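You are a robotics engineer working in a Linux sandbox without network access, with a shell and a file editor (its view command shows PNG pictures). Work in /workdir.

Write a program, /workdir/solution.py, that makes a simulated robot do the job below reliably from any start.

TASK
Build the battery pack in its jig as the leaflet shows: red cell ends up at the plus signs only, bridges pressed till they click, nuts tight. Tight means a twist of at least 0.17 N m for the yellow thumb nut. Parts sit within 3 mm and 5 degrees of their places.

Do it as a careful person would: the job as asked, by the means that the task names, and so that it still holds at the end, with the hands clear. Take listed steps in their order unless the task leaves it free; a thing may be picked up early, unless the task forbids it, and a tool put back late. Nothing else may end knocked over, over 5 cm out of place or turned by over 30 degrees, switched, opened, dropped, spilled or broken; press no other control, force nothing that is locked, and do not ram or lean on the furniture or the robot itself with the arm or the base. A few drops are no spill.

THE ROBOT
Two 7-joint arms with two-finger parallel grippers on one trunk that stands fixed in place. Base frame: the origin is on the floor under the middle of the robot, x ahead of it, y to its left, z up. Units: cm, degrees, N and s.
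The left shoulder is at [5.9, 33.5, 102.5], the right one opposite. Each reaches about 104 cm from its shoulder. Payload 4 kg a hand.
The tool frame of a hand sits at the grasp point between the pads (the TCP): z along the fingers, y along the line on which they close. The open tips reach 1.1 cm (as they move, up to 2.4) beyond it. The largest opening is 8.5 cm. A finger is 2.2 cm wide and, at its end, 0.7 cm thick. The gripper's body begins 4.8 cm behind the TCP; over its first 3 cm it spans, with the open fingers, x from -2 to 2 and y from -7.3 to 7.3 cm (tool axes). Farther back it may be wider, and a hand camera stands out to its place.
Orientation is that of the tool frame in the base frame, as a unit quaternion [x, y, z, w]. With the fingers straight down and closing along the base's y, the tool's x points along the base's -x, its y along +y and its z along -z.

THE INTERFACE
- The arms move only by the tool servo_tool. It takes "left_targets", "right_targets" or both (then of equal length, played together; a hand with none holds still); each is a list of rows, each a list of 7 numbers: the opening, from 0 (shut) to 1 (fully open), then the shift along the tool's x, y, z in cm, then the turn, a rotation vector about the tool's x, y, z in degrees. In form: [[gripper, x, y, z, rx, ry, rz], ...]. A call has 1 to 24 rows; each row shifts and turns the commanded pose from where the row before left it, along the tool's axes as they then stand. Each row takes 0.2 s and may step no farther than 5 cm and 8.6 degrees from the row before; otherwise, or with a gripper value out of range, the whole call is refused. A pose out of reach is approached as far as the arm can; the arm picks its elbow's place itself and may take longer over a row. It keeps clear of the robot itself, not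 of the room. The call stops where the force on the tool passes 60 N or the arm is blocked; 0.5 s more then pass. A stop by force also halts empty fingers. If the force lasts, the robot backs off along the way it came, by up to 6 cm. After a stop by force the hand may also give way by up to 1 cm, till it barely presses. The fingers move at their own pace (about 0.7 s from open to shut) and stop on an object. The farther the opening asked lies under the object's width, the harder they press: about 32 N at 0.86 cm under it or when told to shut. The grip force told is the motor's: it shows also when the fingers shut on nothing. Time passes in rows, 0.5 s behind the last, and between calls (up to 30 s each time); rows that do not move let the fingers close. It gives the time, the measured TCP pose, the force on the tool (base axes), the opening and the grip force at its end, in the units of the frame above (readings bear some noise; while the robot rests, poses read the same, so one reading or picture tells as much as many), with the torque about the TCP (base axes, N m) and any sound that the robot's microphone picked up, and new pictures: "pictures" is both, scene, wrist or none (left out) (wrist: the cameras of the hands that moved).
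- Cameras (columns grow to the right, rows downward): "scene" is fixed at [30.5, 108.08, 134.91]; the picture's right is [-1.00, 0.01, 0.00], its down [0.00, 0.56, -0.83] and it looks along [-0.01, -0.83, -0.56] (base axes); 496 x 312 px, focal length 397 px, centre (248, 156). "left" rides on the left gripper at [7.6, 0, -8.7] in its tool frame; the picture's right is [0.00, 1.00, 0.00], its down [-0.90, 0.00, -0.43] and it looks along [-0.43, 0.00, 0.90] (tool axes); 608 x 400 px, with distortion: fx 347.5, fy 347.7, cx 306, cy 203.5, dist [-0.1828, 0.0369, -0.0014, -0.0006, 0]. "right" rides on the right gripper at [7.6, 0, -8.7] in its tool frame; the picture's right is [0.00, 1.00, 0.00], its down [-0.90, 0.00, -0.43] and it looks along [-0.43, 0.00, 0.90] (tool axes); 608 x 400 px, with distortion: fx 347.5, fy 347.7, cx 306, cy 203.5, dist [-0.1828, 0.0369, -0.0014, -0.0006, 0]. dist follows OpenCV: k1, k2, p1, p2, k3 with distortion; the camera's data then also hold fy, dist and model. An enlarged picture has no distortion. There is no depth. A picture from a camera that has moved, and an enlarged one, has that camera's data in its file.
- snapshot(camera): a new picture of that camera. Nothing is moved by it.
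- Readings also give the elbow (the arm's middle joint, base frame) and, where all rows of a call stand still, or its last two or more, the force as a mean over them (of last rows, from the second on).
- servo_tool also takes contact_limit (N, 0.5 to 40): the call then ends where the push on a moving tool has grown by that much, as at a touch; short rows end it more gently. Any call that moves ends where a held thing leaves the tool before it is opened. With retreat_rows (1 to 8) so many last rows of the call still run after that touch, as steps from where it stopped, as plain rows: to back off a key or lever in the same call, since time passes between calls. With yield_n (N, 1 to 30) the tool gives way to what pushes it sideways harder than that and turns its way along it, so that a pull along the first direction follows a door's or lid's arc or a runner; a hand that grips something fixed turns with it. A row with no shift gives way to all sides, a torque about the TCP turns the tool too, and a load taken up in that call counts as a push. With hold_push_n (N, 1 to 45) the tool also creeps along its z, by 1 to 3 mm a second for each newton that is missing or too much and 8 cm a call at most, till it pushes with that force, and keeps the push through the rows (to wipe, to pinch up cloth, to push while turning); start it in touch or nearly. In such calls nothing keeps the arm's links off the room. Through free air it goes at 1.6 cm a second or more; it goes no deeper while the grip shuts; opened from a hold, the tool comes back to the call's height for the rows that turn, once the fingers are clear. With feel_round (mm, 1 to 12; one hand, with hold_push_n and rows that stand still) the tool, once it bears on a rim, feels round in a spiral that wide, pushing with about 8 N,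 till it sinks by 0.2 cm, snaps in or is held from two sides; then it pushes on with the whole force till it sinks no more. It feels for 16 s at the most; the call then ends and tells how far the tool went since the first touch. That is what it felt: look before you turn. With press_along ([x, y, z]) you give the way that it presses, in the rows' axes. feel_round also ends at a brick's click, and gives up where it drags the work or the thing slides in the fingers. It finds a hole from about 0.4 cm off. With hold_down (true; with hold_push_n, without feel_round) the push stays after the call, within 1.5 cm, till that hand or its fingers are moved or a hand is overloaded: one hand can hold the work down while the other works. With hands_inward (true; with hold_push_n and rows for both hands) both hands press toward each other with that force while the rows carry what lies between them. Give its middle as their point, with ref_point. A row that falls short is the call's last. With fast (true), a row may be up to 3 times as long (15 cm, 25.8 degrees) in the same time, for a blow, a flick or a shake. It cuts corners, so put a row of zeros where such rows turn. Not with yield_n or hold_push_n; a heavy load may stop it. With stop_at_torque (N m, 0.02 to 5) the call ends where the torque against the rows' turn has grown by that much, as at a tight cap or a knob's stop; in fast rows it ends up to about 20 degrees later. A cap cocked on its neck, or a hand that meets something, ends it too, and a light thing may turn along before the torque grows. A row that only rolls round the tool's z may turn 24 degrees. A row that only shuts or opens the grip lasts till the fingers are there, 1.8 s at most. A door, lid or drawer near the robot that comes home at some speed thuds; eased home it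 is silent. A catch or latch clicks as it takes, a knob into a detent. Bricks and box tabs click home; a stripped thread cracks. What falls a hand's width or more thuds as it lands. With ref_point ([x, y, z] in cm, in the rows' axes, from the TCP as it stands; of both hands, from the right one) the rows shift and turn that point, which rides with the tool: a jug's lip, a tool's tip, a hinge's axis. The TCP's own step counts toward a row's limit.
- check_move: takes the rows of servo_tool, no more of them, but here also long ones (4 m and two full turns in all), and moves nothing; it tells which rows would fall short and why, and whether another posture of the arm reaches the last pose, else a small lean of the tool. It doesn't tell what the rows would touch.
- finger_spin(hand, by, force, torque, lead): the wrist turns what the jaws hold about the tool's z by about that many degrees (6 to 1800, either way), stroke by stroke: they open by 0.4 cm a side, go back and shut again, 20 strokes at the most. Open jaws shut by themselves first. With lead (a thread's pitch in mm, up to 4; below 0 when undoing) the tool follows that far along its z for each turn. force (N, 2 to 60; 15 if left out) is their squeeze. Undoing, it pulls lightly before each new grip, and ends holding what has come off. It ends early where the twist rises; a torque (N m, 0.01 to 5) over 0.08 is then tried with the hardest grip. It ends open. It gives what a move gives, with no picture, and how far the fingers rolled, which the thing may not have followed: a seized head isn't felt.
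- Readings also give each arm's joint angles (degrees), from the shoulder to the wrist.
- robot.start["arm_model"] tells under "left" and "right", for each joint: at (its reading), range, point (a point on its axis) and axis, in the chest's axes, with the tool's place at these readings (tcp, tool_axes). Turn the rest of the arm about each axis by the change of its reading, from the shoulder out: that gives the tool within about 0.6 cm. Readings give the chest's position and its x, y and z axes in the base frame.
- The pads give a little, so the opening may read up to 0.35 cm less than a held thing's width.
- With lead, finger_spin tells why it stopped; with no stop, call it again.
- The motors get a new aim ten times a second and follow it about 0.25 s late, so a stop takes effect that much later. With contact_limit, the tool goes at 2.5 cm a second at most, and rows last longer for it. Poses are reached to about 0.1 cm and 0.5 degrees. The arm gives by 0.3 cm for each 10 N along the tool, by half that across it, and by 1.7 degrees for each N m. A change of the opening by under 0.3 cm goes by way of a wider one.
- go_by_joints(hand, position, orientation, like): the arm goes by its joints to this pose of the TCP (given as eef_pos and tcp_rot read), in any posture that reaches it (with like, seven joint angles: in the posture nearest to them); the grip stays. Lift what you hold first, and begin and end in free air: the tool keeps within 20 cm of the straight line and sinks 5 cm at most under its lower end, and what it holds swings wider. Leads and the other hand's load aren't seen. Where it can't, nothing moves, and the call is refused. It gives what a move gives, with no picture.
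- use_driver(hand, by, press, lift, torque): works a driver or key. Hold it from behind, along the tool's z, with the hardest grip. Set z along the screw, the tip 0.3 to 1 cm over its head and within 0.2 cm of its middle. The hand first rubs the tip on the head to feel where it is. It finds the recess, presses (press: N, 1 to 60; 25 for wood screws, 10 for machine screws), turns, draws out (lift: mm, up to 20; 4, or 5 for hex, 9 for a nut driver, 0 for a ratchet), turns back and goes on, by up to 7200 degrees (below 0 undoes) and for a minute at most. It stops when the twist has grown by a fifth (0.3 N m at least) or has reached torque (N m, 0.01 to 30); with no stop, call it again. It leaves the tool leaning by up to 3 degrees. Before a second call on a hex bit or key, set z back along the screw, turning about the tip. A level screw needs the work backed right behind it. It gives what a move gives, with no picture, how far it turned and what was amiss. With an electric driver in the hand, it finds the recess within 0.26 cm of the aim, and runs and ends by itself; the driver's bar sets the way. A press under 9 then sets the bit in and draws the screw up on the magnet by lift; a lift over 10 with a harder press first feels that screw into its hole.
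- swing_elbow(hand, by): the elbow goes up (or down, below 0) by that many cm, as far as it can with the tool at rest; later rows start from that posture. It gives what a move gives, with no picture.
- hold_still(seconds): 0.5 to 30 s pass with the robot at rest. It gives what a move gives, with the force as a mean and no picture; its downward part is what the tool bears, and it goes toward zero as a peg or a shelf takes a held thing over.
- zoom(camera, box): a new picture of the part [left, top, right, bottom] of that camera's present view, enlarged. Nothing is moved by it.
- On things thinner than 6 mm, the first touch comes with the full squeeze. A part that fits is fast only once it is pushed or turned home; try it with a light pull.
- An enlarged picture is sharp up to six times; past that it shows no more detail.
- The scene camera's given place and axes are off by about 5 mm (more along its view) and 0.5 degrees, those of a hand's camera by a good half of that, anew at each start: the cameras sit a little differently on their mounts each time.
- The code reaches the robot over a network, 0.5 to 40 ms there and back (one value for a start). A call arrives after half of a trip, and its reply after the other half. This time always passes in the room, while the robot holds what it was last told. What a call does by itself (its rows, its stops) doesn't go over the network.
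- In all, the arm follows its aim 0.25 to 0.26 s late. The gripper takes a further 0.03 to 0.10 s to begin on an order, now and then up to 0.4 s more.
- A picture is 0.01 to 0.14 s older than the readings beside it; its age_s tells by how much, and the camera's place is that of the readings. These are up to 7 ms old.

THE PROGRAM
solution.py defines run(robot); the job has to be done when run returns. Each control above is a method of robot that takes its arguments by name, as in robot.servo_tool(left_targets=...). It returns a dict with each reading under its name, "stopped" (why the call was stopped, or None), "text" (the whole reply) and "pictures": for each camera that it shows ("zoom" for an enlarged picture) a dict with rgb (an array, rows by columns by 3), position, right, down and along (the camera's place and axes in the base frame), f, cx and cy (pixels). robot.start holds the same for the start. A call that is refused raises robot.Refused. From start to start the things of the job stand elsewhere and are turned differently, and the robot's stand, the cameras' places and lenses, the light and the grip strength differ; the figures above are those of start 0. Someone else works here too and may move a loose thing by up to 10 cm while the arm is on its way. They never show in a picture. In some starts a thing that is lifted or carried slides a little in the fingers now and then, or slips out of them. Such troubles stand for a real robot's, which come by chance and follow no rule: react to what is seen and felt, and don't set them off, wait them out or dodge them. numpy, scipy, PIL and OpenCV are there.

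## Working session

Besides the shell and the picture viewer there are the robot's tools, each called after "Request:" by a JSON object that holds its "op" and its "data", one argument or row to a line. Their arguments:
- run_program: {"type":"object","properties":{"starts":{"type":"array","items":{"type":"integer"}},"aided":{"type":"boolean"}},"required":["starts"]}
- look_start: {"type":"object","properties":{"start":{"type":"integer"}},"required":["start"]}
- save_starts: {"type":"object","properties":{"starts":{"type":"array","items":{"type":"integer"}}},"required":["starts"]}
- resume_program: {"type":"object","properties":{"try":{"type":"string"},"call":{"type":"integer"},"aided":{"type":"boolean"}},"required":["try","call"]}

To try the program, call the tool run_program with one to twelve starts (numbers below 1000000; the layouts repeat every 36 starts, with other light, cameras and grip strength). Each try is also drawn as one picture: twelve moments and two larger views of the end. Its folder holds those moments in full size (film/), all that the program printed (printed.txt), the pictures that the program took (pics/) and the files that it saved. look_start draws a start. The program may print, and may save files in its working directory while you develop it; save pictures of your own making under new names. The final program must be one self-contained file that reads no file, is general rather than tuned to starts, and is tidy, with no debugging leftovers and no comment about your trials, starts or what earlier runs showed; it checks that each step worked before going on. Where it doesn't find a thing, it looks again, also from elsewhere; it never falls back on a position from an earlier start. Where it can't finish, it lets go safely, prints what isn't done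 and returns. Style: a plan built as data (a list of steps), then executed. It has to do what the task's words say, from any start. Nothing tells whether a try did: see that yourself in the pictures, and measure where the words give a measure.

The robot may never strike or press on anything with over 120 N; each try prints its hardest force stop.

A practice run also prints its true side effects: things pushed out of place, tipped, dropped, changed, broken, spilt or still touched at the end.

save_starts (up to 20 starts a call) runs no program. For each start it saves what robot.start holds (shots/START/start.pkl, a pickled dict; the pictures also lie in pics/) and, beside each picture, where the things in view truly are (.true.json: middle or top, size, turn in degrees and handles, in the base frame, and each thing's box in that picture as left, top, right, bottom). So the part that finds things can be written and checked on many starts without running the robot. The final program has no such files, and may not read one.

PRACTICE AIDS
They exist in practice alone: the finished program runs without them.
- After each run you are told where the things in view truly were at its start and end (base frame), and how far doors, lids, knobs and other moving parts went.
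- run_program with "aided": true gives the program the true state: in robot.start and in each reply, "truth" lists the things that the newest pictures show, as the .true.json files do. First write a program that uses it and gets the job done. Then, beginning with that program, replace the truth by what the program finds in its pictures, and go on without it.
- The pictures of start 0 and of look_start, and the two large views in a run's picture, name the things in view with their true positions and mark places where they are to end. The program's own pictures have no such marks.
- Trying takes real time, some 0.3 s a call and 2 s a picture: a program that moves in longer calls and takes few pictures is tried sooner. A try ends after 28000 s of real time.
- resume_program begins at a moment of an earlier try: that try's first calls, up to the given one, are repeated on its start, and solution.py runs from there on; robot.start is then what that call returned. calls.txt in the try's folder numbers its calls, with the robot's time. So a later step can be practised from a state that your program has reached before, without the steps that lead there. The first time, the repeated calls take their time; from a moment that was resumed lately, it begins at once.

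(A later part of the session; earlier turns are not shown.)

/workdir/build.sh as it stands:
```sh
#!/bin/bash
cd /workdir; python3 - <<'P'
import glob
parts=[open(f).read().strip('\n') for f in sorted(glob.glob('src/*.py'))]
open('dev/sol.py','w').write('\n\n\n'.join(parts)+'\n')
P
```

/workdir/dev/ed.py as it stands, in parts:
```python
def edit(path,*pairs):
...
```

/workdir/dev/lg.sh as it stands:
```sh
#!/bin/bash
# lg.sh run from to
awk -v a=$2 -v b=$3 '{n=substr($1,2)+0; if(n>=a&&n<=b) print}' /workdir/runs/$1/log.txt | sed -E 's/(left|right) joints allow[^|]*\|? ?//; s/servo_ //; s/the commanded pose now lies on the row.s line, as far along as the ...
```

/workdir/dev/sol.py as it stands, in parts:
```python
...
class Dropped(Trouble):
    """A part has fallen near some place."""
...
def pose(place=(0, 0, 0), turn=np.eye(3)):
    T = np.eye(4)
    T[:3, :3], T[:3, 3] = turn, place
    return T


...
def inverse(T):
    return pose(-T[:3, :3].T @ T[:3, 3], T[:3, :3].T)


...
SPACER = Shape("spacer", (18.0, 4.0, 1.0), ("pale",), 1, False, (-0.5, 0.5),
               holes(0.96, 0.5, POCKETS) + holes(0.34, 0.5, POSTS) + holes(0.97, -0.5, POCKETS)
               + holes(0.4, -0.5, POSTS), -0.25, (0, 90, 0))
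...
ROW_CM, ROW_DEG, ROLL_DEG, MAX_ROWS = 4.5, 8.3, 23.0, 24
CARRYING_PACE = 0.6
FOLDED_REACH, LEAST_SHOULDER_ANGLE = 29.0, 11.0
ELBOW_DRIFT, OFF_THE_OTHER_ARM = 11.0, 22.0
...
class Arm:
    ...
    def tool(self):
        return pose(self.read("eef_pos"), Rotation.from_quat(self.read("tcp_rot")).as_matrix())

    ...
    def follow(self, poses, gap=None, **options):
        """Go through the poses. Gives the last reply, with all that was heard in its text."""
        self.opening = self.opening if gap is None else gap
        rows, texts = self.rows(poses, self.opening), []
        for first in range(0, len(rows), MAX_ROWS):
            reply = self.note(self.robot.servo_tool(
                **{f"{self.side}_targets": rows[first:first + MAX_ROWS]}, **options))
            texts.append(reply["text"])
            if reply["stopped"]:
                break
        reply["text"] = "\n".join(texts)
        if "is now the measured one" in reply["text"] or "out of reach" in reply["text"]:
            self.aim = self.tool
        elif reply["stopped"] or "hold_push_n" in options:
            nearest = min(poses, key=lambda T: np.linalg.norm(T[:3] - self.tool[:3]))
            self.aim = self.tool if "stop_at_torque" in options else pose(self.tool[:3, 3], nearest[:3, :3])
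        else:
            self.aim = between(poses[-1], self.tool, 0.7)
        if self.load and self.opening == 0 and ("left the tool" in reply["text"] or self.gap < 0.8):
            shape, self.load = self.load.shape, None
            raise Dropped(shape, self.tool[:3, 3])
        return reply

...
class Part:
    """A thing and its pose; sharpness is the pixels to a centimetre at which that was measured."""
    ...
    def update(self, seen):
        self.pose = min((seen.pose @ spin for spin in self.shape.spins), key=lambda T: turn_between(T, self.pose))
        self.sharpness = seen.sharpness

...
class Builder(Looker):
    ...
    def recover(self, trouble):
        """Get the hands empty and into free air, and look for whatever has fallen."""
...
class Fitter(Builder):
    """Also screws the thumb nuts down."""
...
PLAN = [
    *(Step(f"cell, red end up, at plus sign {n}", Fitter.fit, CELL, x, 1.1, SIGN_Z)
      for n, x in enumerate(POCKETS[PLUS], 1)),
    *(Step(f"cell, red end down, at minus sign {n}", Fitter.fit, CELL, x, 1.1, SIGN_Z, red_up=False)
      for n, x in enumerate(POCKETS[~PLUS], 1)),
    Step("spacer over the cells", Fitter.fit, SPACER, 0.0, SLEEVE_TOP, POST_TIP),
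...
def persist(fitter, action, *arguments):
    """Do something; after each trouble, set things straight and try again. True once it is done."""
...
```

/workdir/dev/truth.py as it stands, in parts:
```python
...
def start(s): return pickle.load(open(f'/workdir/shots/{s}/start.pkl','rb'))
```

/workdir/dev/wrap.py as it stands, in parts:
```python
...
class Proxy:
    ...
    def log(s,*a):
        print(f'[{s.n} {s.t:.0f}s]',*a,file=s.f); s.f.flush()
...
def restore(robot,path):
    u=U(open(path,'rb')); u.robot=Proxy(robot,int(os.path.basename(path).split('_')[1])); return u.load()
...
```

```bash
cd /workdir && cat dev/wrap.py; sed -n 175,215p runs/056_start312/calls.txt | cut -c1-200; cat src/15_parts.py
```

```text
"""dev wrapper: logs calls, dumps states for resume"""
import sys,time,pickle,os,glob,traceback; sys.path.insert(0,'/workdir/dev')
import sol
from sol import *
import truth as TR
np.set_printoptions(precision=2,suppress=True,linewidth=200)
NAMES={'purple cell':CELL,'cell spacer':SPACER,'link bridge':BRIDGE,'pack hood':HOOD,'yellow thumb nut':NUT}
SHAPES={s.name:s for s in (CELL,SPACER,BRIDGE,HOOD,NUT,RACK,BASE,JIG)}
class Abort(BaseException): pass
class Proxy:
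    def __init__(s,robot,n=0):
        s.r=robot; s.start=robot.start; s.Refused=robot.Refused; s.n=n; s.t=0; s.truth=robot.start.get('truth'); s.f=open('log.txt','w'); s.npic=0; s.drop=None; s.gap={'left':0,'right':0}; s.t0=time.time(); s.limit=n+1100
    def log(s,*a):
        print(f'[{s.n} {s.t:.0f}s]',*a,file=s.f); s.f.flush()
    def __getattr__(s,name):
        f=getattr(s.r,name)
        def call(**k):
            who='>'.join(fr.name for fr in traceback.extract_stack()[:-1] if fr.filename.endswith('sol.py') and fr.name not in('follow','<lambda>','run','persist','fit','<genexpr>','slide','go','picture','screw_down'))
            fake=False
            if name=='servo_tool' and s.drop is not None and who.endswith('put>travel') and 'set_aside' not in who:
                key=[a for a in k if 'targets' in a][0]; rows=[list(x) for x in k[key]]; i=int(s.drop*len(rows)); s.drop=None; fake=True
                rows=rows[:min(i+3,22)]
                while len(rows)<i+3 and len(rows)<22: rows.append([0.0]*7)
                for x in rows[-3:]: x[0]=(s.gap[key[:-8]]+0.8)/8.5
                k[key]=rows+[[0.0]*7]; s.log('FAKE DROP at row',i)
            if s.n>s.limit: raise Abort()
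            try: r=f(**k)
            except s.r.Refused as e:
                s.log(who,name,'REFUSED',e); raise
            s.n+=1; s.t=r.get('t',s.t)
            for h in s.gap: s.gap[h]=r.get(h+'_finger_gap',s.gap[h])
            if fake: r=dict(r); r['stopped']='the held thing left the tool'; r['text']+='\nthe held thing left the tool; the commanded pose is now the measured one'
            if r.get('pictures'):
                s.npic+=len(r['pictures']); s.pic=next(iter(r['pictures'].values())); s.truth=r.get('truth',s.truth)
            side='left' if 'left_targets' in k or k.get('hand')=='left' else 'right'
            if name=='hold_still' and k['seconds']<1: pass
            elif name in('snapshot','zoom'): s.log(who,name,k['camera'],'pic',s.npic)
            else:
                extra=[l for l in r['text'].split('\n') if not l.startswith(('t:','left_','right_','chest','truth')) and 'joints allow' not in l]
                s.log(who,side[0],name[:6],len(k.get(side+'_targets',())),{a:b for a,b in k.items() if 'targets' not in a and a not in('hand','press_along','ref_point')} or '',r.get(side+'_eef_pos'),'F',r.get(side+'_ft_force'),'M',r.get(side+'_torque'),'g',r.get(side+'_finger_gap'),r.get(side+'_finger_force'),' | '.join(extra)[:260])
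            return r
        return call
class P(pickle.Pickler):
    def persistent_id(s,o):
        if isinstance(o,Proxy): return 'robot'
        if isinstance(o,Shape): return o.name
class U(pickle.Unpickler):
    def persistent_load(s,i): return s.robot if i=='robot' else SHAPES[i]
def dump(b,tag):
    for a in b.arms: a.readings={k:v for k,v in a.readings.items() if k not in('pictures','truth')}
    P(open(f'state_{b.robot.n}_{tag}.pkl','wb')).dump(b)
def restore(robot,path):
    u=U(open(path,'rb')); u.robot=Proxy(robot,int(os.path.basename(path).split('_')[1])); return u.load()
def true_near(px,shape,place):
    c=[t for t in px.truth or [] if NAMES.get(t['name']) is shape]
    return min(c,key=lambda t:np.linalg.norm(np.array(t['centre'])-place),default=None)
def layout(robot):
    L=robot.start['left_eef_pos']
    return min(range(36),key=lambda s:np.linalg.norm(np.array(TR.start(s)['left_eef_pos'])-L))
_fit_edges=sol.fit_edges
def fit_edges_logged(views,shape,guess,spread,*a,**k):
    W,edges=_fit_edges(views,shape,guess,spread,*a,**k); fr=sys._getframe(1); who=fr.f_code.co_name
    if who=='shows_seated': fr.f_locals['self'].robot.log('   SEATED %.2f'%edges,(W-guess)[:3,3])
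    if who=='check_grip':
        arm=fr.f_locals['arm']; px=arm.robot
        N=arm.tool@arm.load.pose; t=true_near(px,arm.load.shape,W[:3,3]); F=pad_frame(arm.tool)[:3,:3]
        tr=None if t is None else (np.array(t['centre'])-N[:3,3])@F
        px.log('   LOAD','full' if spread[0] else 'slid' if spread[2]>1 else 'stay',shape.name,'pitch %.0f'%angle_between(arm.tool[:3,2],-UP),'fit',(W-N)[:3,3]@F,'turn %.1f'%(rotvec(W[:3,:3]@N[:3,:3].T)@F)[1],'e %.2f'%edges,'true',tr,t and t['tilt'])
    return W,edges
sol.fit_edges=fit_edges_logged
def brief(px,shape=None): return [(t['name'][-4:],t['centre'],t['yaw'],t['tilt']) for t in px.truth or [] if t['name'] in NAMES and (shape is None or NAMES[t['name']] is shape)]
_recover=Builder.recover
def recover(self,trouble):
    px=self.robot
    if trouble: px.log('TROUBLE',trouble); dump(self,'trouble')
    if 'is to be found' in str(trouble): raise Abort()
    _recover(self,trouble)
    if isinstance(trouble,Dropped): px.log('AFTER DROP',trouble.shape.name,trouble.place,brief(px,trouble.shape),'lacks',self.bench.lacks(trouble.shape))
Builder.recover=recover
_persist=sol.persist
def persist(f,action,*a):
    px=f.robot; i=PLAN.index(a[0]) if a else action.__name__
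    dump(f,f'step{i}')
    try: ok=_persist(f,action,*a)
    except Abort: ok=False; px.log('ABORT'); print('ABORT')
    px.log('DONE' if ok else 'FAILED',i,'real',round(time.time()-px.t0),[np.array(x.read('joint angles')).round().astype(int).tolist() for x in f.arms])
    if i=='prepare' and ok: px.log('prep',f.bench.base[:3,3],round(heading(f.bench.base[:3,0]),2),[x.camera_error for x in f.arms],{s.name:len(f.bench.all_of(s)) for s in SHAPES.values()})
    return ok
sol.persist=persist
_pic=Looker.picture
def picture(self,arm):
    v=_pic(self,arm); px=self.robot
    pickle.dump(dict(pic=px.pic,err=arm.camera_error,mat=v.mat,tool=arm.tool,gap=arm.gap,loaded=bool(arm.load),truth=px.truth,side=arm.side),open(f'pic_{px.n:03d}.pkl','wb'))
    return v
Looker.picture=picture
def dev_run(robot):
    sol.print=lambda *a: (px.log('PRINT',*a), print(str(a[0])[:70]) if not a[0].startswith('Trouble') else None)
    px=Proxy(robot); sol.run(px)
def dev_resume(robot,path,first):
    f=restore(robot,path); px=f.robot
    sol.print=lambda *a: (px.log('PRINT',*a), print(str(a[0])[:70]))
    return f
def view_at(run,n):
    d=pickle.load(open(f'/workdir/runs/{run}/pic_{n:03d}.pkl','rb')); v=View(d['pic'],d['err'],d['mat'])
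    if not d['loaded']:
        for b in finger_blocks(d['gap']): v.hidden|=v.cover(apply(d['tool'],grid(*b)),3)
    return v,d
def state_at(run,n):
    class R: start={}; Refused=Exception
    f=max((f for f in glob.glob(f'/workdir/runs/{run}/state_*.pkl') if int(os.path.basename(f).split('_')[1])<=n),key=lambda f:int(os.path.basename(f).split('_')[1]))
    cwd=os.getcwd(); os.chdir('/tmp'); b=restore(R,f); os.chdir(cwd); return b
def overlay(v,parts):
    im=v.rgb.copy(); im[v.hidden]=im[v.hidden]//2+np.array([0,0,60],np.uint8)
    for p in parts:
        pts,_=visible_edges(p.shape,apply(inverse(p.pose),v.eye))
        for q in v.project(apply(p.pose,pts)): cv2.circle(im,tuple(np.rint(q).astype(int)),1,(0,255,0),-1)
    return im
175 269.8 s snapshot
176 270.1 s zoom
177 271.1 s servo_tool
178 272.2 s servo_tool
179 273.3 s servo_tool
180 274.5 s servo_tool
181 278.5 s servo_tool
182 279.6 s hold_still
183 279.6 s snapshot
184 280.7 s servo_tool
185 281.8 s servo_tool
186 285.9 s servo_tool
187 303.0 s servo_tool
188 305.5 s servo_tool
189 306.5 s hold_still
190 306.6 s snapshot
191 307.6 s servo_tool
192 308.6 s servo_tool
193 312.2 s servo_tool
194 329.4 s servo_tool
195 331.1 s servo_tool
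196 332.1 s hold_still
197 332.2 s snapshot
198 333.4 s servo_tool
199 334.4 s servo_tool
200 337.8 s servo_tool
201 354.9 s servo_tool
202 357.4 s servo_tool
203 358.7 s servo_tool
204 360.5 s servo_tool
205 361.5 s servo_tool
206 362.6 s servo_tool
207 365.1 s hold_still
208 367.9 s servo_tool
209 368.9 s hold_still
210 369.0 s snapshot
211 373.3 s servo_tool
212 374.3 s hold_still
213 374.4 s snapshot
214 377.4 s servo_tool
215 378.4 s hold_still

# ---------------------------------------------------------------- the things, as measured

PITCH = 2.3
POCKETS = PITCH * (np.arange(6) - 2.5)
POSTS = np.array([-7.9, 7.9])
RACK_HOLES = 2.8 * (np.arange(6) - 2.5)
PLUS = np.arange(6) % 2 == 0
SIGN_Y, SIGN_Z = 1.55, 3.65
SPACER_MOUTHS = 0.37, 0.45  # a post's hole opens wider on the spacer's underside; nothing else tells its faces apart
POST_TIP, SLEEVE_TOP, RACK_FLOOR, MAT_THICKNESS = 10.9, 7.0, 0.4, 0.2


def circle(radius, z, x=0.0, count=24):
    """Points on a level circle, each with its outward direction."""
    out = np.array([bearing(360 * (i + 0.5) / count) for i in range(count)])
    return np.hstack([out * radius + (x, 0, z), out])


def rectangle(length, width, z, step=0.4):
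    """Points on a level rectangle, each with its outward direction."""
    def spread(size):
        count = max(round(size / step), 2)
        return (np.arange(count) + 0.5) * size / count - size / 2
    return np.array([(x, s * width / 2, z, 0, s, 0) for s in (-1, 1) for x in spread(length)]
                    + [(s * length / 2, y, z, s, 0, 0) for s in (-1, 1) for y in spread(width)])


def grid(*axes):
    return np.array(list(itertools.product(*map(np.atleast_1d, axes))), float)


@dataclass(eq=False)
class Shape:
    """A kind of thing. Its axes sit in its middle, z up as it stands; a cell's z points to its red end."""
    name: str
    size: tuple
    colours: tuple
    count: int = 1
    round: bool = False
    body: tuple = None       # the heights between which its outline holds
    marks: tuple = ()        # holes and prints on its end faces
    grip_z: float = 0.0      # how far down the pads come
    side: tuple = None       # the turn that lays it on its side or stands it on end

    def extent(self, turn):
        """Its size along the table's axes when it is turned so."""
        return np.abs(turn[:3, :3]) @ self.size

    def rim(self, z, step=0.4):
        length, width, _ = self.size
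        return circle(width / 2, z, count=round(7 / step)) if self.round else rectangle(length, width, z, step)

    @cached_property
    def spins(self):
        """The turns about its z that leave it looking the same."""
        return [flat(0, 0, 0, yaw) for yaw in (range(0, 360, 15) if self.round else (0, 180))]

    @cached_property
    def corners(self):
        """Points whose hull is its outline from any side."""
        x, y, _ = np.array(self.size) / 2
        low, high = self.body
        body = [circle(y, z)[:, :3] if self.round else grid((-x, x), (-y, y), z) for z in (low, high)]
        return np.vstack(body + [mark[::2, :3] for mark in self.marks if not low <= mark[0, 2] <= high])

    @cached_property
    def surface(self):
        length, width, height = self.size
        step = 0.45 if length < 9 else 0.7
        top = grid(np.arange(step - length / 2, length / 2 - step / 2, step), (-width / 5, width / 5), height / 2)
        levels = np.linspace(-height / 2, height / 2, math.ceil(height / step) + 1)
        return np.vstack([top, *(self.rim(z, step)[:, :3] for z in levels)])


def holes(radius, z, places):
    return tuple(circle(radius, z, x) for x in places)


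CELL = Shape("cell", (1.78, 1.78, 6.5), ("purple", "red"), 6, True, (-3.21, 3.15),
             (circle(0.37, 3.25), circle(0.69, -3.25)), 1.2, (0, 90, 0))
SPACER = Shape("spacer", (18.0, 4.0, 1.0), ("pale",), 1, False, (-0.5, 0.5),
               holes(0.96, 0.5, POCKETS) + holes(0.34, 0.5, POSTS) + holes(0.97, -0.5, POCKETS)
               + holes(0.4, -0.5, POSTS), -0.25, (0, 90, 0))
BRIDGE = Shape("bridge", (4.25, 1.94, 1.5), ("orange",), 3, False, (-0.34, 0.63),
               (rectangle(3.0, 0.56, 0.75, 0.3), *holes(0.72, -0.65, (-1.15, 1.15))), -0.1, (90, 0, 0))
HOLLOW = Shape("hollow of a hood that lies upside down", (14.0, 2.35, 1.74), ("teal",), body=(0.87, 0.87))
HOOD = Shape("hood", (17.94, 3.97, 1.8), ("teal",), 1, False, (-0.87, 0.9),
             (*holes(0.31, 0.9, POSTS), *holes(0.48, -0.87, POSTS), HOLLOW.rim(-0.87)), -0.45, (0, 90, 0))
NUT = Shape("nut", (2.21, 2.21, 1.4), ("yellow",), 2, True, (-0.34, 0.7),
            (circle(0.3, 0.7), circle(0.3, -0.7), circle(0.7, -0.7)), -0.35, (0, 90, 0))
RACK = Shape("rack", (17.4, 4.0, 2.0), ("pale",), 1, False, (-1.0, 1.0), holes(1.02, 1.0, RACK_HOLES))
BASE = Shape("base", (18.0, 4.0, SIGN_Z), ("dark",))
BOARD = Shape("leaflet's board", (42.0, 29.7, 0.1), ("pale",), 1, False, (-0.05, 0.05))
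JIG = Shape("jig", (21.0, 6.6, 2.2), ("wood",))
```

```bash
cd /workdir && cat dev/ed.py && grep -n "\.load = \|\.load, \|load = None" src/*.py && grep -n "RELEASE_BY" src/*.py | head -3 && grep -n "class Dropped" -A8 src/*.py && grep -n "width" src/60_choose.py | head -20; cat runs/058_start312/solution.py | head -40
```

```text
def edit(path,*pairs):
    path='/workdir/src/'+path+'.py' if '/' not in path else path
    s=open(path).read()
    for a,b in pairs:
        if isinstance(a,tuple):
            i=s.index(a[0]); j=s.index(a[1],i) if a[1] else len(s); s=s[:i]+b+s[j:]
        else:
            assert s.count(a)==1,(path,a,s.count(a)); s=s.replace(a,b)
    open(path,'w').write(s)
src/30_arm.py:34:        self.load = None
src/30_arm.py:169:            shape, self.load = self.load.shape, None
src/80_building.py:115:        arm.load = Part(part.shape, pose(miss * (1, 0, 1)) @ inverse(way.grip))
src/80_building.py:173:        arm.load = None
src/60_choose.py:7:OPEN_BY, BARELY_OPEN_BY, RELEASE_BY = 1.3, 0.6, 0.9
src/60_choose.py:146:            cost = self.effort(way.arm, room, tool, way.width + RELEASE_BY, seat.depth + 1.0)
src/80_building.py:174:        arm.grip(arm.gap + RELEASE_BY + 0.15)
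src/10_math.py:12:class Dropped(Trouble):
src/10_math.py-13-    """A part has fallen near some place."""
src/10_math.py-14-
src/10_math.py-15-    def __init__(self, shape, place, how="slipped out of the fingers"):
src/10_math.py-16-        super().__init__(f"the {shape.name} {how}")
src/10_math.py-17-        self.shape, self.place = shape, place
src/10_math.py-18-
src/10_math.py-19-
src/10_math.py-20-class FellShort(Trouble):
32:    width: float
50:    """The tool's pose in the part's axes that holds it from above once it rests with this turn, and the width held."""
52:    width = size[0 if lengthwise else 1]
56:    return pose(turn=turn.T) @ pose(tip - tip_reach(width) * R[:, 2], R), width
102:    def take(self, arm, room, part, grip, width, leeway):
105:        for skew, spin in itertools.product(SKEWS[:5 if width > 3 else 7] if part.shape is BRIDGE else (0,),
109:            gap = width + (BARELY_OPEN_BY if self.tight else OPEN_BY) + 3 * abs(math.sin(math.radians(skew)))
110:            tips = backed_off(T, -tip_reach(width))[2, 3] - np.abs(T[2, :2]) @ (PAD_HALF, gap / 2 + 0.7)
118:                best = cheapest([best, Transfer(cost, arm, part, T, inverse(lying) @ T, width, gap)])
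146:            cost = self.effort(way.arm, room, tool, way.width + RELEASE_BY, seat.depth + 1.0)
def run(robot):
    s=robot.start
    print({k:s[k] for k in s if k.startswith('left_') and 'joint' not in k and 'elbow' not in k}, s['stopped'])
    print([l for l in s['text'].split('\n') if not l.startswith(('t:','left_','right_','chest','truth')) and 'joints allow' not in l])
    r=robot.snapshot(camera='left')
    print([(t['name'],t['centre'],t['yaw'],t['tilt']) for t in r['truth'] if t['name'] in('cell spacer','pack base')])
```

```bash
cd /workdir && cat src/70_looking.py src/43_stray.py
```

```text
# ---------------------------------------------------------------- getting about and looking

TABLE_GUESS, SETTLING_TIME = 74.2, 0.5
OVERVIEWS = ((38, 22, 120), (42, 45, 120), (52, 10, 118), (27, 8, 120))
# the hand's turn from the outward direction, its outward lean, its distance, and how far aside it looks
BASE_VIEWS = ((60, 0, 34, 7), (115, 26, 27, -6), (180, 4, 29, 5), (245, 26, 34, -8), (300, 0, 27, 6))
CRUISING_HEIGHTS, CARRYING_HEIGHTS = (8.0, 12.5, 17.0, 23.0, 30.0), (3.2, 5.0)


class Looker:
    """Moves the hands through free air and learns the bench from their cameras."""

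    def __init__(self, robot):
        self.robot = robot
        self.arms = [Arm(robot, side) for side in ("right", "left")]
        self.bench = None

    def picture(self, arm):
        arm.note(self.robot.hold_still(seconds=SETTLING_TIME))
        view = View(self.robot.snapshot(camera=arm.side)["pictures"][arm.side], arm.camera_error, arm.mat_colour)
        arm.mat_colour = view.mat
        if not arm.load:
            for block in finger_blocks(arm.gap):
                view.hidden |= view.cover(apply(arm.tool, grid(*block)), 3)
        return view

    def look_at(self, arm, part):
        """Take a new picture of the loose parts and see which face of this one is up. True if it is there."""
        view = self.picture(arm)
        if part not in self.bench.observe(view):
            return False
        if part.shape in (SPACER, HOOD) and not self.bench.askew(part) and part.in_view(view) > 0.6:
            level = flat(*part.place, heading(part.pose[:3, 0]))
            flipped = (self.shows_wide_mouth(arm, view, level) if part.shape is SPACER
                       else fit_edges([view], HOLLOW, level, (0.1, 0.1, 0, 0, 0, 0))[1] > 0.57)
            if flipped is not None:
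                part.pose = level @ pose(turn=END_OVER_END) if flipped else level
        return True

    def shows_wide_mouth(self, arm, view, level):
        """Whether the spacer lies upside down, from an enlarged picture of a post's hole; None if that is not seen."""
        mouths = [level @ pose((x, 0, SPACER.size[2] / 2)) for x in POSTS]
        for mouth in sorted(mouths, key=lambda T: gap_xy(T[:3, 3], view.eye)):
            pixels = view.project(apply(mouth, ring(0.7, 0)))
            if view.shows(pixels).all():
                box = [*np.floor(pixels.min(0)).tolist(), *np.ceil(pixels.max(0)).tolist()]
                close = View(self.robot.zoom(camera=arm.side, box=box)["pictures"]["zoom"], mat=view.mat)
                narrow, wide = (circle_strength(close, view.given @ inverse(view.camera) @ mouth, radius) > 0.7
                                for radius in SPACER_MOUTHS)
                if narrow or wide:
                    return wide
        return None

    def raised(self, arm, room, T, gap, height):
        """T, lifted till the hand and its load are that high over the table."""
        lowest = room.round_hand(T, gap)[1].min()
        if arm.load:
            lowest = min(lowest, apply(T, arm.load.surface())[:, 2].min() - room.level)
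        return arm.within_reach(shifted(T, UP * max(height - lowest, 0)))

    def travel(self, arm, goal, gap=None):
        """Go to a pose by the lowest way that clears everything. The other hand makes room first."""
        for other in self.arms:
            if other is not arm and np.linalg.norm(other.aim[:3, 3] - other.park[:3, 3]) > 5 and goal is not arm.park:
                self.travel(other, other.park)
        if not arm.load:
            arm.keep_posture()
        room, width = Room(self.bench), max(arm.gap, gap or 0)
        ends = min(room.on_the_way(arm, T, width) for T in (arm.aim, goal))

        def spare(corners, wanted):
            route = [corners[0], *arm.route(corners)]
            poses = [T for A, B in zip(route, route[1:]) for T in line(A, B, 1.6, 9)]
            return min((room.on_the_way(arm, T, width) - wanted - 0.5 * (not arm.reaches(T, -0.3, 175)) for T in poses),
                       default=0.0)

        best = -math.inf, None
        for height in CARRYING_HEIGHTS * bool(arm.load) + CRUISING_HEIGHTS:
            up, over = (self.raised(arm, room, T, width, height) for T in (arm.aim, goal))
            least = min(spare([up, over], 1.5), *(spare(leg, min(ends, 0.6) - 0.15)
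                                                  for leg in ([arm.aim, up], [over, goal])))
            best = max(best, (least, (up, over, goal)), key=lambda way: way[0])
            if least >= 0:
                break
        if best[0] < -1.0:
            raise Trouble(f"no free way for the {arm.side} hand")
        arm.go(*best[1], gap=gap)

    def view_of(self, arm, target, turn, lean, distance, aside=0.0):
        """A pose in reach and in free air from which the hand's camera sees the target, or None."""
        outward, room = heading(target - arm.shoulder), Room(self.bench)
        upright_view = arm.viewpoint(target + aside * bearing(outward + turn + 90), outward + turn, distance)
        too_near = arm.overreach(upright_view)[1] > 0
        for degrees in range(0, -30, -4) if too_near and not lean else (*range(lean, 62, 4), -lean, -0.7 * lean):
            T = turned(upright_view, -degrees * bearing(outward + 90), target)
            if (arm.reaches(T, 1.0, 140) and room.on_the_way(arm, T, MAX_GAP) > 2.5
                    and room.round_hand(T, MAX_GAP)[1].min() > CRUISING_HEIGHTS[0]):
                return T
        return None

    def find_base(self):
        """Look down on the table from high up till the base is found and its signs are read."""
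        views, places = [], grid(np.arange(20, 100, BASE_REST.step), np.arange(-60, 70, BASE_REST.step), TABLE_GUESS)
        surroundings = Probe(ring(12.5, 0, 16), ("mat",), 0.4)
        for x, y, z in OVERVIEWS:
            for arm in self.arms:
                arm.go(arm.within_reach(pose((x, y * arm.outward, z), tool_turn(20 * arm.outward))))
                views.append(self.picture(arm))
                if arm is self.arms[0]:
                    arm.go(arm.park)
            on_mat = places[agreement(views, surroundings, places[:, None] + surroundings.points) > 0.9]
            for _, guess in spot(views, BASE_REST, on_mat, 0.4)[:2]:
                self.bench = Bench(guess)
                self.bench.find_leaflet(views + [View(self.robot.start["pictures"]["scene"])])
                T = self.view_of(arm, guess[:3, 3] + UP * SIGN_Z, BASE_VIEWS[0][0] * arm.outward, 0, 36)
                if T is not None:
                    self.travel(arm, T)
                    base = match_signs(self.picture(arm), guess)
                    if base is not None:
                        self.bench.base = base
                        return list(zip(self.arms * len(OVERVIEWS), views))
                    self.travel(arm, arm.park)
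            arm.go(arm.park)
        raise Trouble("the base was not found")

    def read_signs(self, arm):
        """Look at the base from several sides. Gives the views, and what they show of its signs."""
        views, sightings = [], []
        for shift in (0, 25):
            for turn, lean, distance, aside in BASE_VIEWS:
                target = self.bench.base[:3, 3] + UP * SIGN_Z
                T = self.view_of(arm, target, (turn + shift) * arm.outward, lean, distance, aside)
                if T is None:
                    continue
                self.travel(arm, T)
                views.append(self.picture(arm))
                base = match_signs(views[-1], self.bench.base)
                if base is not None and turn_between(base, self.bench.base) < 20:
                    numbers, pixels = sign_middles(views[-1], base)
                    if len(numbers) > 4:
                        sightings.append((views[-1], numbers, pixels))
            if len(sightings) > 3:
                break
        if len(sightings) < 3:
            raise Trouble(f"the {arm.side} camera can't read the signs on the base")
        return [(arm, view) for view in views], sightings

    def survey(self):
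        """Measure the base together with the cameras' mounts, then find the leaflet and the loose parts."""
        views, sightings = self.find_base(), []
        for arm in reversed(self.arms):
            more, signs = self.read_signs(arm)
            views, sightings = more + views, [signs, *sightings]
        for arm, found in zip(self.arms, adjust(self.bench.base, sightings)):
            arm.base, arm.camera_error = found
        self.bench.base = between(self.arms[0].base, self.arms[1].base, 0.5)
        for arm in self.arms:
            arm.base[2, 3] = self.bench.level
        for arm, view in views:
            view.correct(arm.camera_error)
        views = [view for _, view in views]
        self.bench.find_leaflet(views)
        self.bench.measure_leaflet(views)
        for view in views:
            self.bench.observe(view)

    def view_at(self, place, turns, distance):
        """A picture of a place from the first of these sides that a hand can get to, or None."""
        arms = sorted(self.arms, key=lambda arm: gap_xy(place, arm.shoulder) + 0.3 * gap_xy(place, arm.aim[:3, 3]))
        for arm, turn in itertools.product(arms, turns):
            T = self.view_of(arm, place, turn, 0, distance)
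            if T is not None:
                self.travel(arm, T, MAX_GAP)
                return self.picture(arm)
        return None

    def views_round(self, place):
        """Close pictures of a place from up to four sides."""
        for turns in ((75, 100, 50), (150, 130, 170), (215, 235, 195), (290, 265, 310)):
            view = self.view_at(place, turns, 25)
            if view:
                yield view

    def tour(self, near):
        """Pictures of the whole bench, first round a given place."""
        places = apply(self.bench.base, [(0, 0, 0), *(r * bearing(a + r) for r in (20, 38) for a in range(0, 360, 60))])
        if near is not None:
            places = [(*near[:2], self.bench.level), *sorted(places, key=lambda place: gap_xy(place, near))]
        for turns, distance in (((180, 120, 240, 70, 290), 36), ((70, 290, 120, 240, 180), 27)):
            for place in map(np.array, places):
                view = self.view_at(place, turns, distance)
                if view:
                    yield view

    def examine(self, shape, place):
        """The part near a place, however it lies, measured from several sides; or None."""
        seen = []
        for view in self.views_round(place):
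            off = {patch: np.linalg.norm(patch.middle - view.project(place)) / view.scale(place)
                   for patch in self.bench.unexplained(view, shape)}
            seen += [patch for patch in off if off[patch] == min(off.values()) < 5 + max(shape.size) / 4]
        eyes = [patch.view.eye - place for patch in seen]
        if any(angle_between(a, b) > 12 for a, b in itertools.combinations(eyes, 2)):
            T, merit = fit_anyhow(shape, seen)
            if merit > 0.35:
                return Part(shape, T, 10.0)
        return None

    def hunt(self, shape, near=None):
        """Look over the bench till a missing part of this shape is found. True if it is."""
        bench, examined = self.bench, []
        for view in self.tour(near):
            known = list(bench.loose)
            new = [part for part in bench.observe(view) if part.shape is shape and part not in known]
            bench.loose = [part for part in bench.loose if part not in new]
            clues = [(part.place, part) for part in new] + [
                (view.ground(patch.middle, bench.level + 1.5)[0], None) for patch in bench.unexplained(view, shape)]
            for place, spotted in clues:
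                fresh = all(gap_xy(place, old) > 3 for old in examined)
                if fresh and gap_xy(place, bench.base[:3, 3]) < WORK_RADIUS + 10:
                    examined.append(place)
                    part = self.examine(shape, place) or spotted
                    if part:
                        bench.loose = [old for old in bench.loose if old.shape is RACK or not old.overlaps(part)]
                        bench.loose.append(part)
                        return True
        return False

# ---------------------------------------------------------------- measuring a thing that lies anyhow

COMPASS = np.array([bearing(angle)[:2] for angle in range(0, 360, 15)])
ANY_TURN = Rotation.random(1500, 0).as_matrix()


class Patch:
    """A patch of a thing's colours in a picture: how far it reaches each way, and how sure that is."""

    def __init__(self, view, pixels):
        self.view, self.middle = view, pixels.mean(0)
        reach = pixels @ COMPASS.T
        beyond = pixels[reach.argmax(0)] + 4 * COMPASS
        self.reach = reach.max(0) + 0.5
        self.cut = ~view.shows(beyond)
        self.bare = view.sample(np.float32(view.mask(TABLE)), beyond) > 0.5

    def misses(self, points):
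        """The centimetres by which the outline of the points lies outside the patch; less where it may be covered."""
        out = (self.view.project(points) @ COMPASS.T).max(-2) - self.reach
        return out * np.where(out < 0, 1.0, np.where(self.cut, 0.0, 0.3 + 0.7 * self.bare)) / self.view.scale(
            points.reshape(-1, 3)[0])


def patches(view, shape, level):
    """The patches that are big enough to be a good part of such a thing."""
    mask = cv2.morphologyEx(np.uint8(view.mask(shape.colours) & ~view.hidden), cv2.MORPH_OPEN, np.ones((3, 3)))
    count, labels = cv2.connectedComponents(cv2.dilate(mask, np.ones((3, 3))))
    for label in range(1, count):
        own = (labels == label) & (mask > 0)
        patch = Patch(view, np.argwhere(own)[:, ::-1])
        area = own.sum() / view.scale(view.ground(patch.middle, level + 1)[0]) ** 2
        if 0.2 < area / (max(shape.size) * sorted(shape.size)[1]) < 4 and (own & view.mask(shape.colours[:1])).any():
            yield patch


def crossing(views, pixels):
    """The point nearest to the rays of these pixels."""
    rays = [unit(view.ground(pixel, 0.0)[0] - view.eye) for view, pixel in zip(views, pixels)]
    across = [np.eye(3) - np.outer(ray, ray) for ray in rays]
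    return np.linalg.solve(sum(across), sum(A @ view.eye for A, view in zip(across, views)))


def fit_anyhow(shape, seen):
    """The pose that fits a thing's patches in several pictures, first by outline, then by edges, and its merit."""
    def misses(points):
        return np.concatenate([patch.misses(points) for patch in seen], -1)

    def moved(x):
        return pose(middle + x[:3], rot(x[3:] * 100 / max(shape.size)) @ start)

    def merit(T, edges):
        red = [patch.view.test(apply(T, ring(0.6, 3.0)), ("red",))[1].mean() for patch in seen if shape is CELL]
        outline = np.minimum(np.abs(misses(apply(T, shape.corners))), 0.3).mean()
        detail = np.mean([len(visible_edges(shape, apply(inverse(T), view.eye))[0]) for view in views])
        return edges - outline + (0.3 * (np.mean(red) - 1) if red else 0.15 * math.log(detail / 100))

    views, guesses = [patch.view for patch in seen], []
    middle = crossing(views, [patch.middle for patch in seen])
    rough = np.abs(misses(shape.corners @ ANY_TURN.transpose(0, 2, 1) + middle)).mean(1)
    over = pose(UP * sum(shape.body), END_OVER_END)
    for start in ANY_TURN[rough.argsort()[:12]]:
        T = moved(least_squares(lambda x: np.append(misses(apply(moved(x), shape.corners)), 0.01 * x), np.zeros(6),
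                                loss="soft_l1", f_scale=0.06, max_nfev=30).x)
        for guess in (T, T @ over, squared(T), squared(T @ over)):
            if all(np.abs((old @ spin - guess)[:3]).max() > 0.15 for old in guesses for spin in shape.spins):
                guesses.append(guess)
    fits = [fit_edges(views, shape, guess, (0.5, 0.5, 0.5, 20, 20, 20)) for guess in guesses]
    T, edges = max(fits, key=lambda fit: merit(*fit))
    T = T @ over if shape is SPACER and T[2, 2] < 0 else T
    return T @ flat(0, 0, 0, shape.round * heading(-T[2, :3])), merit(T, edges)
```

```bash
cd /workdir && python3 - <<'P'
import sys; sys.path.insert(0,'dev')
from ed import edit
edit('30_arm',
 ("CARRYING_PACE = 0.6\n","CARRYING_PACE, SLIPPED_BY = 0.6, 0.6\n"),
 ("        self.load = None\n","        self.load, self.held_width = None, 0.0\n"),
 ('''        if self.load and self.opening == 0 and ("left the tool" in reply["text"] or self.gap < 0.8):
''','''        slipped = "left the tool" in reply["text"] or self.gap < self.held_width - SLIPPED_BY
        if self.load and self.opening == 0 and slipped:
'''))
edit('80_building',
 ("        arm.load = Part(part.shape, pose(miss * (1, 0, 1)) @ inverse(way.grip))\n",
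  "        arm.load = Part(part.shape, pose(miss * (1, 0, 1)) @ inverse(way.grip))\n        arm.held_width = min(arm.gap, way.width)\n"))
P
./build.sh && diff dev/sol.py dev/final_v4.py; python3 dev/lint.py 2>&1 | tail -5
cat > solution.py <<'E'
import sys; sys.path.insert(0,'/workdir/dev')
from wrap import *
def run(robot):
    f=restore(robot,'/workdir/runs/057_start312/state_168_step6.pkl'); px=f.robot
    sol.print=lambda *a: (px.log('PRINT',*a), print(str(a[0])[:70]))
    for a in f.arms:
        a.readings.update({k:v for k,v in robot.start.items() if k not in('pictures','truth')}); a.aim=a.tool; a.held_width=0.0
    arm=f.arms[1]; arm.opening=0
    print(arm.gap, arm.tool[:3,3])
    f.bench.loose=[p for p in f.bench.loose if p.shape is not SPACER]
    tr=Dropped(SPACER,arm.tool[:3,3])
    f.recover(tr)
    for step in PLAN[6:8]:
        print(step.words, sol.persist(f,step.action,step))
    sol.persist(f,Fitter.withdraw)
E
```

```text
355c355
< CARRYING_PACE, SLIPPED_BY = 0.6, 0.6
---
> CARRYING_PACE = 0.6
383c383
<         self.load, self.held_width = None, 0.0
---
>         self.load = None
517,518c517
<         slipped = "left the tool" in reply["text"] or self.gap < self.held_width - SLIPPED_BY
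<         if self.load and self.opening == 0 and slipped:
---
>         if self.load and self.opening == 0 and ("left the tool" in reply["text"] or self.gap < 0.8):
1829d1827
<         arm.held_width = min(arm.gap, way.width)
UNDEFINED top angle
UNDEFINED top z
UNDEFINED top way
unknown attrs set()
long lines []
```

Request:
{"op": "resume_program", "data": {
  "try": "056_start312",
  "call": 186,
  "aided": true
}}

```text
start 312: the program ran to its end; ended at 2362 s after 1073 calls; force stops 0; side effects: none; picture: runs/063_start312/film.png
truly, at the start (base frame, cm): purple cell middle [74.5, 24.0, 77.2], turned 83.0 degrees; purple cell middle [68.2, 22.3, 77.8], turned -135.0 degrees; purple cell middle [56.6, 9.1, 77.4], turned 174.0 degrees; purple cell middle [64.3, 18.3, 77.8], turned -135.0 degrees; purple cell middle [55.8, 15.2, 77.4], turned 0.0 degrees; purple cell middle [62.3, 16.3, 77.8], turned -135.0 degrees; cell spacer middle [41.4, 5.3, 74.7], turned -126.0 degrees; pack hood middle [45.1, -6.7, 75.1], turned 59.0 degrees; link bridge middle [73.7, 16.7, 74.9], turned -111.0 degrees; link bridge middle [79.0, 1.8, 74.9], turned -101.0 degrees; link bridge middle [85.7, 10.6, 74.9], turned 91.0 degrees; yellow thumb nut middle [51.7, -14.9, 74.9], turned 6.0 degrees; yellow thumb nut middle [54.7, -29.0, 74.9], turned 94.0 degrees; pack base middle [61.5, -2.8, 79.9], turned -135.0 degrees; leaflet middle [78.4, -25.3, 87.5], turned -131.0 degrees
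truly, at the end (base frame, cm): purple cell middle [59.1, -5.4, 78.5], turned 113.0 degrees; purple cell middle [57.5, -7.0, 78.5], turned -167.0 degrees; purple cell middle [60.7, -3.7, 78.5], turned -150.0 degrees; purple cell middle [62.3, -2.1, 78.5], turned -16.0 degrees; cell spacer middle [61.6, -2.9, 81.7], turned -135.0 degrees; pack hood middle [45.1, -6.7, 75.1], turned 59.0 degrees; link bridge middle [64.8, 0.4, 82.6], turned -135.0 degrees; link bridge middle [79.0, 1.8, 74.9], turned -101.0 degrees; link bridge middle [85.7, 10.6, 74.9], turned 91.0 degrees; yellow thumb nut middle [51.7, -14.9, 74.9], turned 6.0 degrees; yellow thumb nut middle [54.7, -29.0, 74.9], turned 94.0 degrees
1.08 [61.53 -2.95 85.22]
Trouble: the spacer is never where it was seen.
Trouble: the spacer is never where it was seen.
Trouble: the spacer is never where it was seen.
Trouble: the spacer is never where it was seen.
Trouble: the spacer is never where it was seen.
Trouble: the spacer is never where it was seen.
Trouble: the spacer is never where it was seen.
Trouble: the spacer is never where it was seen.
Trouble: the spacer slipped out of the fingers.
spacer over the cells True
bridge 1 clicked in True
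```

```bash
cd /workdir && cp solution.py dev/h_312.py && cp dev/final_v4.py solution.py && dev/lg.sh 063_start312 168 260 | cut -c1-220; ls runs/063_start312 | grep state
```

```text
[168 0s] TROUBLE the spacer slipped out of the fingers
[169 287s] recover>grip l 1 [61.5,-2.82,85.2] F [0.9,-0.8,0.3] g 1.98 0.4 
[170 288s] recover l 3 [61.46,-2.9,91.15] F [0.2,-0.7,-0.3] g 1.98 0.1 
[171 290s] recover r hold_s 0 {seconds: 2} [35.28,-64.19,107.91] F [0.0,0.2,-0.2] g 2.86 0.1 
[172 294s] recover>hunt>tour>view_at>travel l 12 [65.39,-5.4,98.95] F [0.2,-0.1,-0.3] g 8.54 0.1 
[174 294s] recover>hunt>tour>view_at snapshot left pic 1
[175 299s] recover>hunt>examine>views_round>view_at>travel l 15 [63.16,-8.96,88.48] F [0.9,-0.5,0.5] g 8.54 0.1 
[177 300s] recover>hunt>examine>views_round>view_at snapshot left pic 2
[178 303s] recover>hunt>examine>views_round>view_at>travel l 12 [66.05,-9.18,88.93] F [0.4,0.1,0.4] g 8.54 0.1 
[180 304s] recover>hunt>examine>views_round>view_at snapshot left pic 3
[181 307s] recover>hunt>examine>views_round>view_at>travel l 10 [67.94,-6.28,88.89] F [-0.1,0.3,0.4] g 8.54 0.2 
[183 308s] recover>hunt>examine>views_round>view_at snapshot left pic 4
[184 312s] recover>hunt>examine>views_round>view_at>travel l 12 [66.44,-3.71,88.32] F [0.2,0.1,0.2] g 8.54 0.0 
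[186 313s] recover>hunt>examine>views_round>view_at snapshot left pic 5
[186 313s] AFTER DROP spacer [61.53 -2.95 85.22] [(acer,[66.4,-7.4,74.7],-141.0,180)] lacks 0
[187 328s] approach>travel>travel l 20 [34.97,63.88,107.93] F [0.1,-0.8,-0.5] g 8.54 0.1 
[188 333s] approach>travel r 22 [70.54,-3.92,82.39] F [-0.2,-0.5,-0.3] g 4.62 0.0 
[190 334s] approach>follow_part>look_at snapshot right pic 6
[191 334s] approach>follow_part>look_at>shows_wide_mouth zoom right pic 7
[192 342s] approach>travel r 7 [70.76,-3.9,82.52] F [0.1,0.7,-0.5] g 4.62 0.1 
[194 343s] approach>follow_part>look_at snapshot right pic 8
[195 343s] approach>follow_part>look_at>shows_wide_mouth zoom right pic 9
[196 345s] approach r 3 {cl: 6} [70.56,-3.92,78.62] F [0.4,-0.2,0.3] g 4.62 0.0 
[198 346s] approach>follow_part>look_at snapshot right pic 10
[199 349s] approach>stock>hunt>tour>view_at>travel r 10 [70.57,-5.78,98.58] F [0.4,0.8,-0.9] g 8.48 0.1 
[201 350s] approach>stock>hunt>tour>view_at snapshot right pic 11
[202 355s] approach>stock>hunt>examine>views_round>view_at>travel r 15 [66.9,-10.43,88.79] F [0.0,-0.2,0.0] g 8.48 0.1 
[204 356s] approach>stock>hunt>examine>views_round>view_at snapshot right pic 12
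[205 359s] approach>stock>hunt>examine>views_round>view_at>travel r 12 [69.66,-7.99,88.75] F [-0.5,0.5,-0.5] g 8.48 0.0 
[207 360s] approach>stock>hunt>examine>views_round>view_at snapshot right pic 13
[208 364s] approach>stock>hunt>examine>views_round>view_at>travel r 10 [68.1,-4.71,88.67] F [0.3,0.1,-0.1] g 8.48 0.2 
[210 365s] approach>stock>hunt>examine>views_round>view_at snapshot right pic 14
[211 368s] approach>stock>hunt>examine>views_round>view_at>travel r 12 [64.27,-5.1,88.49] F [-0.4,-1.0,-1.1] g 8.48 0.0 
[213 369s] approach>stock>hunt>examine>views_round>view_at snapshot right pic 15
[214 384s] approach>travel r 18 [70.69,-3.92,82.59] F [-0.6,-0.2,-0.5] g 4.63 0.1 
[216 385s] approach>follow_part>look_at snapshot right pic 16
[217 385s] approach>follow_part>look_at>shows_wide_mouth zoom right pic 17
[218 392s] approach>travel r 7 [70.62,-3.91,82.6] F [0.7,-0.7,1.0] g 4.63 0.1 
[220 393s] approach>follow_part>look_at snapshot right pic 18
[221 393s] approach>follow_part>look_at>shows_wide_mouth zoom right pic 19
[222 396s] approach r 3 {cl: 6} [70.59,-3.91,78.44] F [0.5,-0.4,1.0] g 4.63 0.1 
[224 397s] approach>follow_part>look_at snapshot right pic 20
[225 400s] approach>stock>hunt>tour>view_at>travel r 10 [70.63,-5.66,99.0] F [0.5,-0.4,0.1] g 8.47 0.1 
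[227 401s] approach>stock>hunt>tour>view_at snapshot right pic 21
[228 405s] approach>stock>hunt>examine>views_round>view_at>travel r 15 [66.82,-10.59,88.53] F [0.4,-0.3,-0.5] g 8.47 0.0 
[230 406s] approach>stock>hunt>examine>views_round>view_at snapshot right pic 22
[231 409s] approach>stock>hunt>examine>views_round>view_at>travel r 12 [69.47,-7.94,88.65] F [-0.1,0.4,-0.4] g 8.47 0.0 
[233 410s] approach>stock>hunt>examine>views_round>view_at snapshot right pic 23
[234 413s] approach>stock>hunt>examine>views_round>view_at>travel r 10 [68.16,-4.74,88.61] F [-0.2,0.5,-0.2] g 8.47 0.0 
[236 414s] approach>stock>hunt>examine>views_round>view_at snapshot right pic 24
[237 417s] approach>stock>hunt>examine>views_round>view_at>travel r 12 [64.26,-5.08,88.71] F [-0.6,-0.4,0.7] g 8.47 0.2 
[239 418s] approach>stock>hunt>examine>views_round>view_at snapshot right pic 25
[240 432s] approach>travel r 18 [70.69,-4.02,82.4] F [0.0,-0.7,0.3] g 4.56 0.0 
[242 433s] approach>follow_part>look_at snapshot right pic 26
[243 433s] approach>follow_part>look_at>shows_wide_mouth zoom right pic 27
[244 441s] approach>travel r 7 [70.62,-3.83,82.45] F [-0.2,0.1,-0.1] g 4.56 0.1 
[246 442s] approach>follow_part>look_at snapshot right pic 28
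[247 442s] approach>follow_part>look_at>shows_wide_mouth zoom right pic 29
[248 444s] approach r 3 {cl: 6} [70.56,-3.95,78.46] F [-0.5,-0.1,0.5] g 4.56 0.1 
[250 446s] approach>follow_part>look_at snapshot right pic 30
[251 448s] approach>stock>hunt>tour>view_at>travel r 10 [70.62,-5.56,99.02] F [0.0,0.0,-0.3] g 8.46 0.1 
[253 449s] approach>stock>hunt>tour>view_at snapshot right pic 31
[254 454s] approach>stock>hunt>examine>views_round>view_at>travel r 15 [66.8,-10.6,88.54] F [-0.8,0.2,-0.1] g 8.46 0.0 
[256 455s] approach>stock>hunt>examine>views_round>view_at snapshot right pic 32
[257 458s] approach>stock>hunt>examine>views_round>view_at>travel r 12 [69.56,-8.02,88.62] F [-0.4,0.1,-0.1] g 8.46 0.0 
[259 459s] approach>stock>hunt>examine>views_round>view_at snapshot right pic 33
[260 461s] approach>stock>hunt>examine>views_round>view_at>travel r 10 [68.11,-4.76,88.71] F [1.2,0.5,0.0] g 8.46 0.1 
state_1019_trouble.pkl
state_1105_trouble.pkl
state_1194_step7.pkl
state_1236_stepwithdraw.pkl
state_168_trouble.pkl
state_186_step6.pkl
state_276_trouble.pkl
state_382_trouble.pkl
state_488_trouble.pkl
state_594_trouble.pkl
state_700_trouble.pkl
state_806_trouble.pkl
state_913_trouble.pkl
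```

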